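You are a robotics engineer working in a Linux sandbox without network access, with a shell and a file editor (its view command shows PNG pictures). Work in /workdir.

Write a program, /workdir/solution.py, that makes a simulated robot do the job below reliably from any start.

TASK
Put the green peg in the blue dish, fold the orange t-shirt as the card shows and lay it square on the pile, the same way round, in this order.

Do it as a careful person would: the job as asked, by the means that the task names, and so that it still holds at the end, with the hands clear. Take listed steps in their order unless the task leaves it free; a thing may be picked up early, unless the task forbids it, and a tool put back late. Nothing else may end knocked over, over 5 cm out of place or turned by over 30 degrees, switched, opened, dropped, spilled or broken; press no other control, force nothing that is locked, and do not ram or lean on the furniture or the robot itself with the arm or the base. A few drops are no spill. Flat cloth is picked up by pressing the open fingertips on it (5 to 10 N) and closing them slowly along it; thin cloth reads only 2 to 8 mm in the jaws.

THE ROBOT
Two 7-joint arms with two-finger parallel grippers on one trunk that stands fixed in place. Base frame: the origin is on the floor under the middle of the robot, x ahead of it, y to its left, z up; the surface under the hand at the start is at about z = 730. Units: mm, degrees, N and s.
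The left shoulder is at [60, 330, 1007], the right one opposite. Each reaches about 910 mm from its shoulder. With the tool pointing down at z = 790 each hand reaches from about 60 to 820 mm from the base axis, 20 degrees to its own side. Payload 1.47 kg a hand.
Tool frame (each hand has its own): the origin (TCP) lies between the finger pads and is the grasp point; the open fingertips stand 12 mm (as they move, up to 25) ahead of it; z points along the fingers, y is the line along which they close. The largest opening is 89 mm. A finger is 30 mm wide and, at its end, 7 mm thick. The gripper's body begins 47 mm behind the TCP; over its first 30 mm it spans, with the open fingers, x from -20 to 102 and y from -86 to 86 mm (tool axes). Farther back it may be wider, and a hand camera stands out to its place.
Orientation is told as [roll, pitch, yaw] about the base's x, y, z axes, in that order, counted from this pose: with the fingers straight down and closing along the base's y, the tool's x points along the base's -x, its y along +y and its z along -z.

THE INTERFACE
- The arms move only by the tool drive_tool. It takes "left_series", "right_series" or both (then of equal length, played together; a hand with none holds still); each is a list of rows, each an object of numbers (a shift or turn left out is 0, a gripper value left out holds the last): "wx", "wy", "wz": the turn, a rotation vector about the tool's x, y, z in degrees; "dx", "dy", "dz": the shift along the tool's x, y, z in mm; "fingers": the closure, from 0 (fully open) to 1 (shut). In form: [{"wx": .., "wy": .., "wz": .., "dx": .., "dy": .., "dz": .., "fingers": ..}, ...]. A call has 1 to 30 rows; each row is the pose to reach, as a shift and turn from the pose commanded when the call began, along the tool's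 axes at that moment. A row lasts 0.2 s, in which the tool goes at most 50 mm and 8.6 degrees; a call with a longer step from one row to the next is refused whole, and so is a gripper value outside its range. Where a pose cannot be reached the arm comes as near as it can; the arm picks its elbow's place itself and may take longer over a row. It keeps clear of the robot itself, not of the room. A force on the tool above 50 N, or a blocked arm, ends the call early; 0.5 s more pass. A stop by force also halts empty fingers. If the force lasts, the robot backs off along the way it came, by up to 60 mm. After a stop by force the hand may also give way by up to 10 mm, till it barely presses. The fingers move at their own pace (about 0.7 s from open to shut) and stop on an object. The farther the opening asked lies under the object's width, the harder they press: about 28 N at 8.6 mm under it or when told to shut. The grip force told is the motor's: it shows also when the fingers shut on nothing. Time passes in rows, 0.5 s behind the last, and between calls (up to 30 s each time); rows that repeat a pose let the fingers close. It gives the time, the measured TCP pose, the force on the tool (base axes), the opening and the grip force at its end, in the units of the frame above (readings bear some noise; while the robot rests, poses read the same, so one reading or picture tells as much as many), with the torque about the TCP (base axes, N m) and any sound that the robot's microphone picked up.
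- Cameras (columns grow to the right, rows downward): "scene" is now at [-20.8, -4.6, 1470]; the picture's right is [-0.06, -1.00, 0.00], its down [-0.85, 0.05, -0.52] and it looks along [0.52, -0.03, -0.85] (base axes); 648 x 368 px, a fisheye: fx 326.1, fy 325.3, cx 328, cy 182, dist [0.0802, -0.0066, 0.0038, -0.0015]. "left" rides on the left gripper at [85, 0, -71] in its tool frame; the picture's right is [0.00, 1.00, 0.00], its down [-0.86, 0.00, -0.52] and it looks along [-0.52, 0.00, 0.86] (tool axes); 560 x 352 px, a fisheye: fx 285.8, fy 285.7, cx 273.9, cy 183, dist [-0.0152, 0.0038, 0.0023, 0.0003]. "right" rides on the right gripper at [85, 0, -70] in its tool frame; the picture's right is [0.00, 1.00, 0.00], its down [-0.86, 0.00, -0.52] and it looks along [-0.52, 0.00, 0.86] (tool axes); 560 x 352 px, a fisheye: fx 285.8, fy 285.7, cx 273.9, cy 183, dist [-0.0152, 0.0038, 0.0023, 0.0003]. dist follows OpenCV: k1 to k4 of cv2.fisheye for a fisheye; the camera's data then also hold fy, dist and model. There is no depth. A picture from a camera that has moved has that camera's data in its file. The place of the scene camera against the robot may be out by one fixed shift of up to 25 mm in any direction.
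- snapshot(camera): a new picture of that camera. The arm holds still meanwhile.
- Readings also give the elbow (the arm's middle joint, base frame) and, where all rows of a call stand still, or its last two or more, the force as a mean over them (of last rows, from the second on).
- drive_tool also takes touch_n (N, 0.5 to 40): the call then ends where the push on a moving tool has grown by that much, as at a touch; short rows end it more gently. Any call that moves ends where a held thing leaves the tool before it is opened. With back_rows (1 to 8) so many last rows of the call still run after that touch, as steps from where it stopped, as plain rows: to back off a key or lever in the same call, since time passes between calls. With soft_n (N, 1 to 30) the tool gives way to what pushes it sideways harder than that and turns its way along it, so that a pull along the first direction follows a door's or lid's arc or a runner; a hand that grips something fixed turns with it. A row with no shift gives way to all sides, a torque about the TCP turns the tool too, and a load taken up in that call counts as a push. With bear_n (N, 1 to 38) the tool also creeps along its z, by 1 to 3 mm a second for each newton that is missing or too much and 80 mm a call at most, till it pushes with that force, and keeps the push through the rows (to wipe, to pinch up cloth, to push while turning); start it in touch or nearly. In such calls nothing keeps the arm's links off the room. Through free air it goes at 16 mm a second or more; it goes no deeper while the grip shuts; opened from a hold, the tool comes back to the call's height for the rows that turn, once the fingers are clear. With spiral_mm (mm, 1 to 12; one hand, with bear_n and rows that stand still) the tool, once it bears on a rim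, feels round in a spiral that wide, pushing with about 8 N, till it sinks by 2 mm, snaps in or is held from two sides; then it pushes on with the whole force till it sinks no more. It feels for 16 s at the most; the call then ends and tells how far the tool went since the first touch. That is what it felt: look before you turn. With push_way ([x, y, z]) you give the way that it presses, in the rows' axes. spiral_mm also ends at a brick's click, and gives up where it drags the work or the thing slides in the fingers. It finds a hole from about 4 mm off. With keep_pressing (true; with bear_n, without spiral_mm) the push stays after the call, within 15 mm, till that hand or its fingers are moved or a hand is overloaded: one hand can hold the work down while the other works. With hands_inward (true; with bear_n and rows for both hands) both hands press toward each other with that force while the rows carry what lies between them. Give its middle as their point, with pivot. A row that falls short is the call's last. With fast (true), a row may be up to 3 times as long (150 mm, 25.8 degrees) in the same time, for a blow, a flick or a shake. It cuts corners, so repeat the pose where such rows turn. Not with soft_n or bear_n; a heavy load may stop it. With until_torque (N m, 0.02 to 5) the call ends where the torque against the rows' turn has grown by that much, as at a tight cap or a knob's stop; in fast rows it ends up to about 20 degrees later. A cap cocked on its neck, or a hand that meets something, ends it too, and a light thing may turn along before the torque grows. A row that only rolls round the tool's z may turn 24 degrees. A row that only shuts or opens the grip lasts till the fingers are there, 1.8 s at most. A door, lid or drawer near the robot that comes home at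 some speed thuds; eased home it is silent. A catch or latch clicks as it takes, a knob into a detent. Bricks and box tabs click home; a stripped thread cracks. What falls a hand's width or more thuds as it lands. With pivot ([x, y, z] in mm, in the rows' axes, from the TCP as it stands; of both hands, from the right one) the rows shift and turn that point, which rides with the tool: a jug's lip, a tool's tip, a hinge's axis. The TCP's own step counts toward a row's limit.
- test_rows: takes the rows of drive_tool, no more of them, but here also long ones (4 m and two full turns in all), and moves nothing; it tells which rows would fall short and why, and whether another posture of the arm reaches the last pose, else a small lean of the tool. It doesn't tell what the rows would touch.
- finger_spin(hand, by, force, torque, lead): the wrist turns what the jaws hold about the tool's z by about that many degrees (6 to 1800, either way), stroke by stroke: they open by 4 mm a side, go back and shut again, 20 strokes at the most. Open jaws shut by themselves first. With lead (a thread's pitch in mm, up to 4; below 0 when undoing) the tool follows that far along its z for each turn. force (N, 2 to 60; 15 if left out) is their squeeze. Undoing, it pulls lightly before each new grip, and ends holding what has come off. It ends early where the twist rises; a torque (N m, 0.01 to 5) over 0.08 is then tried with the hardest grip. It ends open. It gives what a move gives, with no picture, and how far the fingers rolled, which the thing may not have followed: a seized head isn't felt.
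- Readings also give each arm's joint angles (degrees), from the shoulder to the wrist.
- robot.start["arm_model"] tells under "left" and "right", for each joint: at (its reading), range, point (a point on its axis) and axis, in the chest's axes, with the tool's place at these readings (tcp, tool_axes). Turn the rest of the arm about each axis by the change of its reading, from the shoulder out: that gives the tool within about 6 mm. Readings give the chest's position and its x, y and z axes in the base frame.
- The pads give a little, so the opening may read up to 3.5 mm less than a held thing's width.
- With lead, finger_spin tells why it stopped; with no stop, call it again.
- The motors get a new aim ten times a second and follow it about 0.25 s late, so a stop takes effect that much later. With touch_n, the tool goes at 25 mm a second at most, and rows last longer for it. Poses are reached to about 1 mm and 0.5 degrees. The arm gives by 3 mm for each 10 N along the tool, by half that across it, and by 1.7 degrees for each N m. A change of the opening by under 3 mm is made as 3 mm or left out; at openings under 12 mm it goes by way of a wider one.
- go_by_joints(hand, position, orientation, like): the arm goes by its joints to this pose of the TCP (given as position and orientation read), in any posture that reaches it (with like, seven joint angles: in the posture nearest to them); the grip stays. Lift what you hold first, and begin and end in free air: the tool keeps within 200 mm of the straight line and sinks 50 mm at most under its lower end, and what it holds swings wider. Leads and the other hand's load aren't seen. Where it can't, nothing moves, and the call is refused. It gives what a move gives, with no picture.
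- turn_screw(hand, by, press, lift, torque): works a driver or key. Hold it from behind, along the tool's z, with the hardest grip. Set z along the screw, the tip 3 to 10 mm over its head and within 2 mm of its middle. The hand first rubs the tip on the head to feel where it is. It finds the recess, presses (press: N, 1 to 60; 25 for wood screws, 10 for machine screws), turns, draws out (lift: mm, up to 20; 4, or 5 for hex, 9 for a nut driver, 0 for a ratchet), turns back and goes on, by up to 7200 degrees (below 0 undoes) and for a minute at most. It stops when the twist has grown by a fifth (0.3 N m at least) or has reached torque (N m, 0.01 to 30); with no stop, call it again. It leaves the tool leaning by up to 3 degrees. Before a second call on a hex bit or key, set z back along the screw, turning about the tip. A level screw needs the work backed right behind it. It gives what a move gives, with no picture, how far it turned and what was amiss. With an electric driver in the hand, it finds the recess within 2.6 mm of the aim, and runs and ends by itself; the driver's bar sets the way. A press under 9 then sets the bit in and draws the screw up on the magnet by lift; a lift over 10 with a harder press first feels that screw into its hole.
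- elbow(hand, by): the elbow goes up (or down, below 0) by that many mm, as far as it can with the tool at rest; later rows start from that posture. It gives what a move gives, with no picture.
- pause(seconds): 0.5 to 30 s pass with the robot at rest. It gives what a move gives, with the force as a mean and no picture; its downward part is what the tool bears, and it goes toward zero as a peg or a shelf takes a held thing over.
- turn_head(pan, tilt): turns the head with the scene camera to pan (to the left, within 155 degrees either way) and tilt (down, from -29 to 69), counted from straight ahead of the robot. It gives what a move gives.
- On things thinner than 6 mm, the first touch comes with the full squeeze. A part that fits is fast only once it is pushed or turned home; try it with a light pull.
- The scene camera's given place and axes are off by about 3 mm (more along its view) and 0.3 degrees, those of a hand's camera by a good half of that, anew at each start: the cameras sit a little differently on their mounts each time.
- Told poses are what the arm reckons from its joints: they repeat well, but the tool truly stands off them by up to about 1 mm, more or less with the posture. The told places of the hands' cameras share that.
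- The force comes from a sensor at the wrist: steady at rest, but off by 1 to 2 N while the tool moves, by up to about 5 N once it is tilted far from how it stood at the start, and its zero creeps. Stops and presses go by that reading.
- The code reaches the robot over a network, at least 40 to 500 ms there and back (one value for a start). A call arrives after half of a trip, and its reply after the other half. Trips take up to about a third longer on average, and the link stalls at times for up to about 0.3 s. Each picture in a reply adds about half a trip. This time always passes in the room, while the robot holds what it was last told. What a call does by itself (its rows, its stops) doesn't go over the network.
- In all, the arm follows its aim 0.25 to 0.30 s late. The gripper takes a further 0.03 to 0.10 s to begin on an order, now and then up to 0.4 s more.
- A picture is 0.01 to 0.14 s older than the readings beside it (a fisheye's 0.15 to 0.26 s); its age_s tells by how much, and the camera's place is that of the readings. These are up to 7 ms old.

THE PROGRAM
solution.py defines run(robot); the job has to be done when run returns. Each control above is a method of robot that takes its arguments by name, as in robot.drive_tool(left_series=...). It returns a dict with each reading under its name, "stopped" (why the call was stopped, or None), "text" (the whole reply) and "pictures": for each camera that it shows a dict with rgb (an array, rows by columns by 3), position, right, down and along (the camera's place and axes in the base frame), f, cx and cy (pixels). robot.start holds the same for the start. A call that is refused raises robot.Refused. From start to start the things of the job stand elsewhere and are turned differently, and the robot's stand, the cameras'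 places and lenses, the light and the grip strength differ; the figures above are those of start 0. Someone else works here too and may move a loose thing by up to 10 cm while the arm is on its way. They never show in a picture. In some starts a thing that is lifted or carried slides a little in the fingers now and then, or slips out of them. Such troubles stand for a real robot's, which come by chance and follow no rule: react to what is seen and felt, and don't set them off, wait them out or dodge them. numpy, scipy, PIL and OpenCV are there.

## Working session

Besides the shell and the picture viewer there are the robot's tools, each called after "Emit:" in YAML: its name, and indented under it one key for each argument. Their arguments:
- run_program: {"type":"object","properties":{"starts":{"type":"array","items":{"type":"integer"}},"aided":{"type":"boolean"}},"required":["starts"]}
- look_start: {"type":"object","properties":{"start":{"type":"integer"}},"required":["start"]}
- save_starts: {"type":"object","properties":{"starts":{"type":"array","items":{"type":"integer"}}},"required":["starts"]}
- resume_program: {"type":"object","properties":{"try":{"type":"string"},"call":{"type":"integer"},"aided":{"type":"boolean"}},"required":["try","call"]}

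Start 0 reads:
time: 0.0
left_position: [378.9, 99.1, 1065.4]
left_orientation: [0.0, 0.0, 0.0]
left_ft_force: [0.0, 0.0, 0.0]
left_wrist_torque: [0.0, 0.0, 0.0]
left_opening: 88.9
left_gripper_force: 0.1
left_joint angles: [43.6, -16.7, -6.6, 117.8, -1.9, 78.8, -142.4]
left_elbow: [39.1, 358.0, 1303.0]
right_position: [410.8, -212.9, 1054.2]
right_orientation: [0.0, 0.0, -0.1]
right_ft_force: [0.0, 0.0, 0.0]
right_wrist_torque: [0.0, 0.0, 0.0]
right_opening: 88.9
right_gripper_force: 0.1
right_joint angles: [79.0, -34.2, -46.0, 122.4, -24.1, 83.5, -138.6]
right_elbow: [71.0, -469.0, 1270.0]
chest position: [-0.1, 0.2, 1006.9]
chest axes: [[1.0, -0.0002, 0.0], [0.0002, 1.0, 0.0], [0.0, 0.0, 1.0]]
head pan, tilt: [-3.3, 58.5]
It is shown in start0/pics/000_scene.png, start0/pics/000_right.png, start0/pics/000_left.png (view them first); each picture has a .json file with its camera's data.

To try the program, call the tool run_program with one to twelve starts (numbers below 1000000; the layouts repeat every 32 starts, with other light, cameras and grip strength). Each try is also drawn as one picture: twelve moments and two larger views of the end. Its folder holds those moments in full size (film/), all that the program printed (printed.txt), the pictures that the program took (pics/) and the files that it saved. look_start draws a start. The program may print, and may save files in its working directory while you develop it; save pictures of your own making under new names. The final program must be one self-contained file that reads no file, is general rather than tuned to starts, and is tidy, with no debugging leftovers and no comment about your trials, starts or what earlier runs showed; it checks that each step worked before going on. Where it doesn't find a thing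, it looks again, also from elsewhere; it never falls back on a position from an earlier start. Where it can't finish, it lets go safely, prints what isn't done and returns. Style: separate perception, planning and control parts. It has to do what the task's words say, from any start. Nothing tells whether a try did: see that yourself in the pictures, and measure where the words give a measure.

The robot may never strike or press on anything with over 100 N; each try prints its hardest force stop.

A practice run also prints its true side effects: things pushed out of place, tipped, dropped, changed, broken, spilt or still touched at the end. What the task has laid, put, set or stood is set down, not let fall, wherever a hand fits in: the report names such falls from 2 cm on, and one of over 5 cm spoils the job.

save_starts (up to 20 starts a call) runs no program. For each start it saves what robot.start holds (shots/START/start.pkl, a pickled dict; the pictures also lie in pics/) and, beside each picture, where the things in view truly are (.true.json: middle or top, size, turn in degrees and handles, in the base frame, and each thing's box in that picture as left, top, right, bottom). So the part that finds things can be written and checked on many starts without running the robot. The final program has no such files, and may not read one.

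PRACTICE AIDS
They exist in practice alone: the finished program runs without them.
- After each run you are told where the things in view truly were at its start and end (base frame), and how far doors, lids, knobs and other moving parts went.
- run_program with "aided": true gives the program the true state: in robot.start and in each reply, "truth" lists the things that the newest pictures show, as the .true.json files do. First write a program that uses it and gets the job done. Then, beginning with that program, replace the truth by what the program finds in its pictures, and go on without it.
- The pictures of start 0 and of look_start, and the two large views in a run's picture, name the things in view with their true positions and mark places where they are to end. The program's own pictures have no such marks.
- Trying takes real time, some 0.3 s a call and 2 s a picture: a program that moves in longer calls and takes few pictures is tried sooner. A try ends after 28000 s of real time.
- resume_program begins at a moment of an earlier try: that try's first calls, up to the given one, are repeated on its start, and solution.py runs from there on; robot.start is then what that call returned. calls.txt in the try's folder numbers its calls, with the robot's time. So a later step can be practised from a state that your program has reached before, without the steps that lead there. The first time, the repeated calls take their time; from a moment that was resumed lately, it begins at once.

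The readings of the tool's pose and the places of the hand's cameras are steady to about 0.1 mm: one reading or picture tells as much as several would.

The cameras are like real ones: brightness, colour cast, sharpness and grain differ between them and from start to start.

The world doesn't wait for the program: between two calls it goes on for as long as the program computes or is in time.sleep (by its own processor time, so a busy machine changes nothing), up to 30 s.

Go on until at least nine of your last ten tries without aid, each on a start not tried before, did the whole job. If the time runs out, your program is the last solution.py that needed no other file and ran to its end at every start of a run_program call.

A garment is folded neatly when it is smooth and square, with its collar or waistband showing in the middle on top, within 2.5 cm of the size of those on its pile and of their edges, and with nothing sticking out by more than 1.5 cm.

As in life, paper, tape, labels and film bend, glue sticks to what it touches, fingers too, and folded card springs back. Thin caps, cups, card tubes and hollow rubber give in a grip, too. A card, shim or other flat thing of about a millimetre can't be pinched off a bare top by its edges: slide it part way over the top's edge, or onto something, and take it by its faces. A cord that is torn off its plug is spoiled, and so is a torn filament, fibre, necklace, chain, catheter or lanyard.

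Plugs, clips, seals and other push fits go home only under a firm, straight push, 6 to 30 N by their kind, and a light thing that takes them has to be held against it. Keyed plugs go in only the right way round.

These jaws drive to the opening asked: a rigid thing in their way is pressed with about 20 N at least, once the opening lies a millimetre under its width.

```bash
cd /workdir; ls -laR . | head -50; cat start0/pics/*.json; nproc; free -g; python3 -c "import cv2, scipy, numpy; print(cv2.__version__, scipy.__version__, numpy.__version__)"; pip list 2>/dev/null
```

```text
.:
total 16
drwxr-xr-x  4 agent agent 4096 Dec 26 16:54 .
drwxr-xr-x 22 root  root  4096 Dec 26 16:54 ..
drwxr-xr-x  2 agent agent 4096 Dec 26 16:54 pics
drwxr-xr-x  3 agent agent 4096 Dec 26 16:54 start0

./pics:
total 8
drwxr-xr-x 2 agent agent 4096 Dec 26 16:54 .
drwxr-xr-x 4 agent agent 4096 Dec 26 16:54 ..

./start0:
total 12
drwxr-xr-x 3 agent agent 4096 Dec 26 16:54 .
drwxr-xr-x 4 agent agent 4096 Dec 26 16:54 ..
drwxr-xr-x 2 agent agent 4096 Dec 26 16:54 pics

./start0/pics:
total 900
drwxr-xr-x 2 agent agent   4096 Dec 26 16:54 .
drwxr-xr-x 3 agent agent   4096 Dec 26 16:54 ..
-rw-r--r-- 1 agent agent    270 Jan  1  1970 000_left.json
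-rw-r--r-- 1 agent agent 265323 Jan  1  1970 000_left.png
-rw-r--r-- 1 agent agent    271 Jan  1  1970 000_right.json
-rw-r--r-- 1 agent agent 281635 Jan  1  1970 000_right.png
-rw-r--r-- 1 agent agent    272 Jan  1  1970 000_scene.json
-rw-r--r-- 1 agent agent 348969 Jan  1  1970 000_scene.png
{"position": [294.3, 99.1, 1135.8], "right": [0.0013, 1.0, -0.0011], "down": [0.8559, -0.0004, 0.5171], "along": [0.5171, -0.0016, -0.8559], "f": 285.8, "cx": 273.9, "cy": 183.0, "fy": 285.7, "dist": [-0.0152, 0.0038, 0.0023, 0.0003], "model": "fisheye", "age_s": 0.207}{"position": [326.0, -213.3, 1124.9], "right": [0.002, 1.0, -0.0016], "down": [0.8558, -0.0008, 0.5174], "along": [0.5174, -0.0023, -0.8558], "f": 285.8, "cx": 273.9, "cy": 183.0, "fy": 285.7, "dist": [-0.0152, 0.0038, 0.0023, 0.0003], "model": "fisheye", "age_s": 0.203}{"position": [-20.8, -4.6, 1470.0], "right": [-0.0569, -0.9984, 0.0], "down": [-0.8516, 0.0485, -0.5219], "along": [0.5211, -0.0297, -0.853], "f": 326.1, "cx": 328.0, "cy": 182.0, "fy": 325.3, "dist": [0.0802, -0.0066, 0.0038, -0.0015], "model": "fisheye", "age_s": 0.251}2
               total        used        free      shared  buff/cache   available
Mem:               3           0           3           0           0           3
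Swap:              0           0           0
4.12.0 1.16.1 2.3.5
```

View /workdir/start0/pics/000_scene.png

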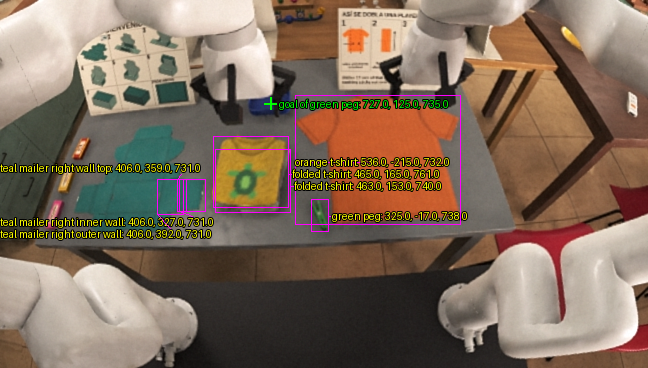

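View /workdir/start0/pics/000_right.png

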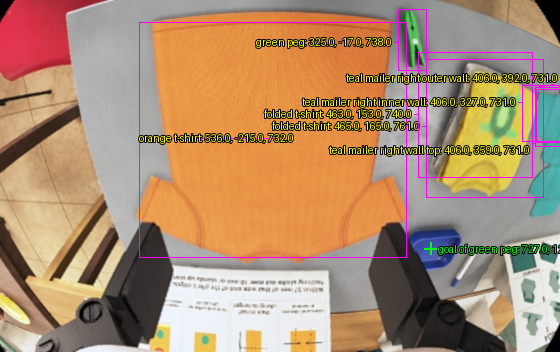

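View /workdir/start0/pics/000_left.png

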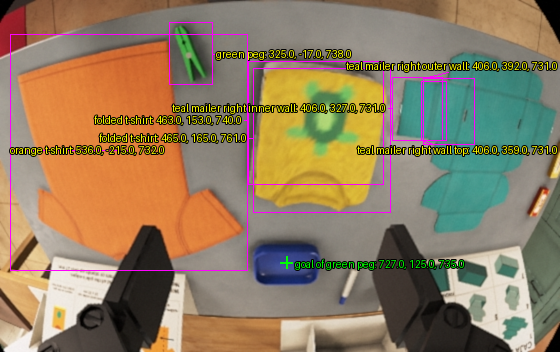

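Emit:
save_starts:
  starts: [0,1,2,3,4,5,6,7,8,9,10,11,12,13,14,15,16,17,18,19]

```text
shots/0: start.pkl, pics/000_scene.true.json, pics/000_right.true.json, pics/000_left.true.json
shots/1: start.pkl, pics/000_scene.true.json, pics/000_right.true.json, pics/000_left.true.json
shots/2: start.pkl, pics/000_scene.true.json, pics/000_right.true.json, pics/000_left.true.json
shots/3: start.pkl, pics/000_scene.true.json, pics/000_right.true.json, pics/000_left.true.json
shots/4: start.pkl, pics/000_scene.true.json, pics/000_right.true.json, pics/000_left.true.json
shots/5: start.pkl, pics/000_scene.true.json, pics/000_right.true.json, pics/000_left.true.json
shots/6: start.pkl, pics/000_scene.true.json, pics/000_right.true.json, pics/000_left.true.json
shots/7: start.pkl, pics/000_scene.true.json, pics/000_right.true.json, pics/000_left.true.json
shots/8: start.pkl, pics/000_scene.true.json, pics/000_right.true.json, pics/000_left.true.json
shots/9: start.pkl, pics/000_scene.true.json, pics/000_right.true.json, pics/000_left.true.json
shots/10: start.pkl, pics/000_scene.true.json, pics/000_right.true.json, pics/000_left.true.json
shots/11: start.pkl, pics/000_scene.true.json, pics/000_right.true.json, pics/000_left.true.json
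shots/12: start.pkl, pics/000_scene.true.json, pics/000_right.true.json, pics/000_left.true.json
shots/13: start.pkl, pics/000_scene.true.json, pics/000_right.true.json, pics/000_left.true.json
shots/14: start.pkl, pics/000_scene.true.json, pics/000_right.true.json, pics/000_left.true.json
shots/15: start.pkl, pics/000_scene.true.json, pics/000_right.true.json, pics/000_left.true.json
shots/16: start.pkl, pics/000_scene.true.json, pics/000_right.true.json, pics/000_left.true.json
shots/17: start.pkl, pics/000_scene.true.json, pics/000_right.true.json, pics/000_left.true.json
shots/18: start.pkl, pics/000_scene.true.json, pics/000_right.true.json, pics/000_left.true.json
shots/19: start.pkl, pics/000_scene.true.json, pics/000_right.true.json, pics/000_left.true.json
```

```bash
cd /workdir; ls -R shots/0; cat shots/0/pics/000_scene.true.json; echo; python3 -c "
import pickle
d=pickle.load(open('shots/0/start.pkl','rb'))
for k,v in d.items():
    if k=='pictures':
        for c,p in v.items(): print(c,{a:(b if a!='rgb' else b.shape) for a,b in p.items()})
    else: print(k,v)
"
```

```text
shots/0:
pics
start.pkl

shots/0/pics:
000_left.json
000_left.png
000_left.true.json
000_right.json
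000_right.png
000_right.true.json
000_scene.json
000_scene.png
000_scene.true.json
{"time_s": 0.0, "things": [{"name": "green peg", "centre": [325.0, -17.0, 738.0], "size": [82.0, 22.0, 16.0], "yaw": 17.0, "tilt": 0, "foot_top_z": [730.0, 746.0], "box": [311, 199, 328, 231]}, {"name": "kid dish", "top": [727.0, 125.0, 735.0], "size": [122.0, 92.0], "yaw": -90.0}, {"name": "orange t-shirt", "centre": [536.0, -215.0, 732.0], "corners": [[651.0, -468.0, 733.0], [651.0, 37.0, 733.0], [305.0, -49.0, 732.0], [304.0, -382.0, 732.0]], "top_z": 738.0, "own_corners": [[304.0, -382.0, 732.0], [305.0, -49.0, 732.0], [651.0, 37.0, 733.0], [651.0, -468.0, 733.0]], "lies_open": 1.0, "neck": [739.0, -215.0, 732.0], "box": [295, 95, 460, 224]}, {"name": "folded t-shirt", "centre": [465.0, 165.0, 761.0], "size": [189.0, 229.0, 21.0], "yaw": -95.0, "tilt": 0, "foot_top_z": [751.0, 772.0], "box": [213, 136, 288, 207]}, {"name": "folded t-shirt", "centre": [463.0, 153.0, 740.0], "size": [189.0, 229.0, 21.0], "yaw": -97.0, "tilt": 0, "foot_top_z": [728.0, 752.0], "box": [215, 149, 290, 212]}, {"name": "teal mailer right inner wall", "centre": [406.0, 327.0, 731.0], "handles": [[406.0, 306.0, 731.0]], "moves": "turns", "axis": [-1.0, 0.0, 0.0], "pivot": [406.0, 356.0, 731.0], "now": -0.0, "shut_open": [90.0, 0.0], "box": [179, 179, 205, 211]}, {"name": "teal mailer right wall top", "centre": [406.0, 359.0, 731.0], "moves": "turns", "axis": [-1.0, 0.0, 0.0], "pivot": [406.0, 363.0, 731.0], "now": -0.0, "shut_open": [90.0, 0.0], "box": [177, 179, 186, 211]}, {"name": "teal mailer right outer wall", "centre": [406.0, 392.0, 731.0], "moves": "turns", "axis": [-1.0, 0.0, 0.0], "pivot": [406.0, 422.0, 731.0], "now": -0.0, "shut_open": [90.0, 0.0], "box": [157, 179, 183, 214]}]}
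stopped None
text time: 0.0
left_position: [378.9, 99.1, 1065.4]
left_orientation: [0.0, 0.0, 0.0]
left_ft_force: [0.0, 0.0, 0.0]
left_wrist_torque: [0.0, 0.0, 0.0]
left_opening: 88.9
left_gripper_force: 0.1
left_joint angles: [43.6, -16.7, -6.6, 117.8, -1.9, 78.8, -142.4]
left_elbow: [39.1, 358.0, 1303.0]
right_position: [410.8, -212.9, 1054.2]
right_orientation: [0.0, 0.0, -0.1]
right_ft_force: [0.0, 0.0, 0.0]
right_wrist_torque: [0.0, 0.0, 0.0]
right_opening: 88.9
right_gripper_force: 0.1
right_joint angles: [79.0, -34.2, -46.0, 122.4, -24.1, 83.5, -138.6]
right_elbow: [71.0, -469.0, 1270.0]
chest position: [-0.1, 0.2, 1006.9]
chest axes: [[1.0, -0.0002, 0.0], [0.0002, 1.0, 0.0], [0.0, 0.0, 1.0]]
head pan, tilt: [-3.3, 58.5]
time 0.0
left_position [378.9, 99.1, 1065.4]
left_orientation [0.0, 0.0, 0.0]
left_ft_force [0.0, 0.0, 0.0]
left_wrist_torque [0.0, 0.0, 0.0]
left_opening 88.9
left_gripper_force 0.1
left_joint angles [43.6, -16.7, -6.6, 117.8, -1.9, 78.8, -142.4]
left_elbow [39.1, 358.0, 1303.0]
right_position [410.8, -212.9, 1054.2]
right_orientation [0.0, 0.0, -0.1]
right_ft_force [0.0, 0.0, 0.0]
right_wrist_torque [0.0, 0.0, 0.0]
right_opening 88.9
right_gripper_force 0.1
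right_joint angles [79.0, -34.2, -46.0, 122.4, -24.1, 83.5, -138.6]
right_elbow [71.0, -469.0, 1270.0]
chest position [-0.1, 0.2, 1006.9]
chest axes [[1.0, -0.0002, 0.0], [0.0002, 1.0, 0.0], [0.0, 0.0, 1.0]]
head pan, tilt [-3.3, 58.5]
scene {'position': array([ -20.8,   -4.6, 1470. ]), 'right': array([-0.0569, -0.9984,  0.    ]), 'down': array([-0.8516,  0.0485, -0.5219]), 'along': array([ 0.5211, -0.0297, -0.853 ]), 'f': 326.1, 'cx': 328.0, 'cy': 182.0, 'fy': 325.3, 'dist': array([ 0.0802, -0.0066,  0.0038, -0.0015]), 'model': 'fisheye', 'age_s': 0.251, 'rgb': (368, 648, 3)}
right {'position': array([ 326. , -213.3, 1124.9]), 'right': array([ 0.002 ,  1.    , -0.0016]), 'down': array([ 8.558e-01, -8.000e-04,  5.174e-01]), 'along': array([ 0.5174, -0.0023, -0.8558]), 'f': 285.8, 'cx': 273.9, 'cy': 183.0, 'fy': 285.7, 'dist': array([-0.0152,  0.0038,  0.0023,  0.0003]), 'model': 'fisheye', 'age_s': 0.203, 'rgb': (352, 560, 3)}
left {'position': array([ 294.3,   99.1, 1135.8]), 'right': array([ 0.0013,  1.    , -0.0011]), 'down': array([ 8.559e-01, -4.000e-04,  5.171e-01]), 'along': array([ 0.5171, -0.0016, -0.8559]), 'f': 285.8, 'cx': 273.9, 'cy': 183.0, 'fy': 285.7, 'dist': array([-0.0152,  0.0038,  0.0023,  0.0003]), 'model': 'fisheye', 'age_s': 0.207, 'rgb': (352, 560, 3)}
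arm_model {'left': {'at': [43.62, -16.7, -6.61, 117.8, -1.91, 78.8, -142.37], 'range': [[-175.0, 175.0], [-116.0, 118.0], [-175.0, 175.0], [-3.0, 181.0], [-175.0, 175.0], [-95.0, 178.0], [-175.0, 175.0]], 'point': [[60.0, 330.0, 0.0], [60.0, 330.0, 0.0], [-1.0, 388.1, 280.6], [39.4, 358.0, 295.6], [318.9, 145.6, 305.1], [318.9, 145.6, 305.1], [379.0, 99.1, 208.1]], 'axis': [[0.0, 0.0, -1.0], [0.6898, 0.724, 0.0], [0.208, -0.1982, -0.9578], [0.6054, 0.7952, -0.0331], [-0.7766, 0.5993, 0.1942], [0.6109, 0.7917, -0.0004], [0.0002, 0.0003, 1.0]], 'slides': [False, False, False, False, False, False, False], 'tcp': [379.0, 99.1, 58.3], 'tool_axes': [[-1.0, 0.0005, 0.0002], [0.0005, 1.0, -0.0003], [-0.0002, -0.0003, -1.0]]}, 'right': {'at': [78.99, -34.25, -45.99, 122.44, -24.07, 83.5, -138.58], 'range': [[-175.0, 175.0], [-116.0, 118.0], [-175.0, 175.0], [-3.0, 181.0], [-175.0, 175.0], [-95.0, 178.0], [-175.0, 175.0]], 'point': [[60.0, -330.0, 0.0], [60.0, -330.0, 0.0], [28.5, -491.9, 242.2], [71.3, -469.5, 262.7], [353.7, -263.1, 294.2], [353.7, -263.1, 294.2], [410.8, -213.0, 197.2]], 'axis': [[0.0, 0.0, 1.0], [-0.9816, 0.1909, 0.0], [-0.1074, -0.5524, 0.8266], [-0.5685, 0.7162, 0.4047], [0.746, 0.6562, -0.1134], [-0.6605, 0.7508, -0.0006], [0.0002, -0.0006, -1.0]], 'slides': [False, False, False, False, False, False, False], 'tcp': [410.8, -213.1, 47.4], 'tool_axes': [[-1.0, 0.0014, -0.0002], [0.0014, 1.0, -0.0006], [0.0002, -0.0006, -1.0]]}}
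```

```bash
cd /workdir; mkdir -p dev; cat > dev/mont.py <<'E'
import sys, cv2, numpy as np
def mont(files, cols, out, scale=1.0, labels=None):
    ims=[cv2.imread(f) if isinstance(f,str) else f for f in files]
    if scale!=1: ims=[cv2.resize(i,None,fx=scale,fy=scale,interpolation=cv2.INTER_AREA if scale<1 else cv2.INTER_CUBIC) for i in ims]
    h=max(i.shape[0] for i in ims); w=max(i.shape[1] for i in ims)
    rows=(len(ims)+cols-1)//cols
    M=np.zeros((rows*h,cols*w,3),np.uint8)
    for k,i in enumerate(ims):
        i=i.copy()
        if labels: cv2.putText(i,str(labels[k]),(5,18),0,0.6,(255,255,0),2)
        M[k//cols*h:k//cols*h+i.shape[0],k%cols*w:k%cols*w+i.shape[1]]=i
    cv2.imwrite(out,M)
E
python3 -c "
import sys; sys.path.insert(0,'dev')
from mont import mont
mont([f'shots/{i}/pics/000_scene.png' for i in range(0,9)],3,'dev/m1.png',labels=list(range(9)))
mont([f'shots/{i}/pics/000_scene.png' for i in range(9,20)],3,'dev/m2.png',labels=list(range(9,20)))
"
```

```text
(no output)
```

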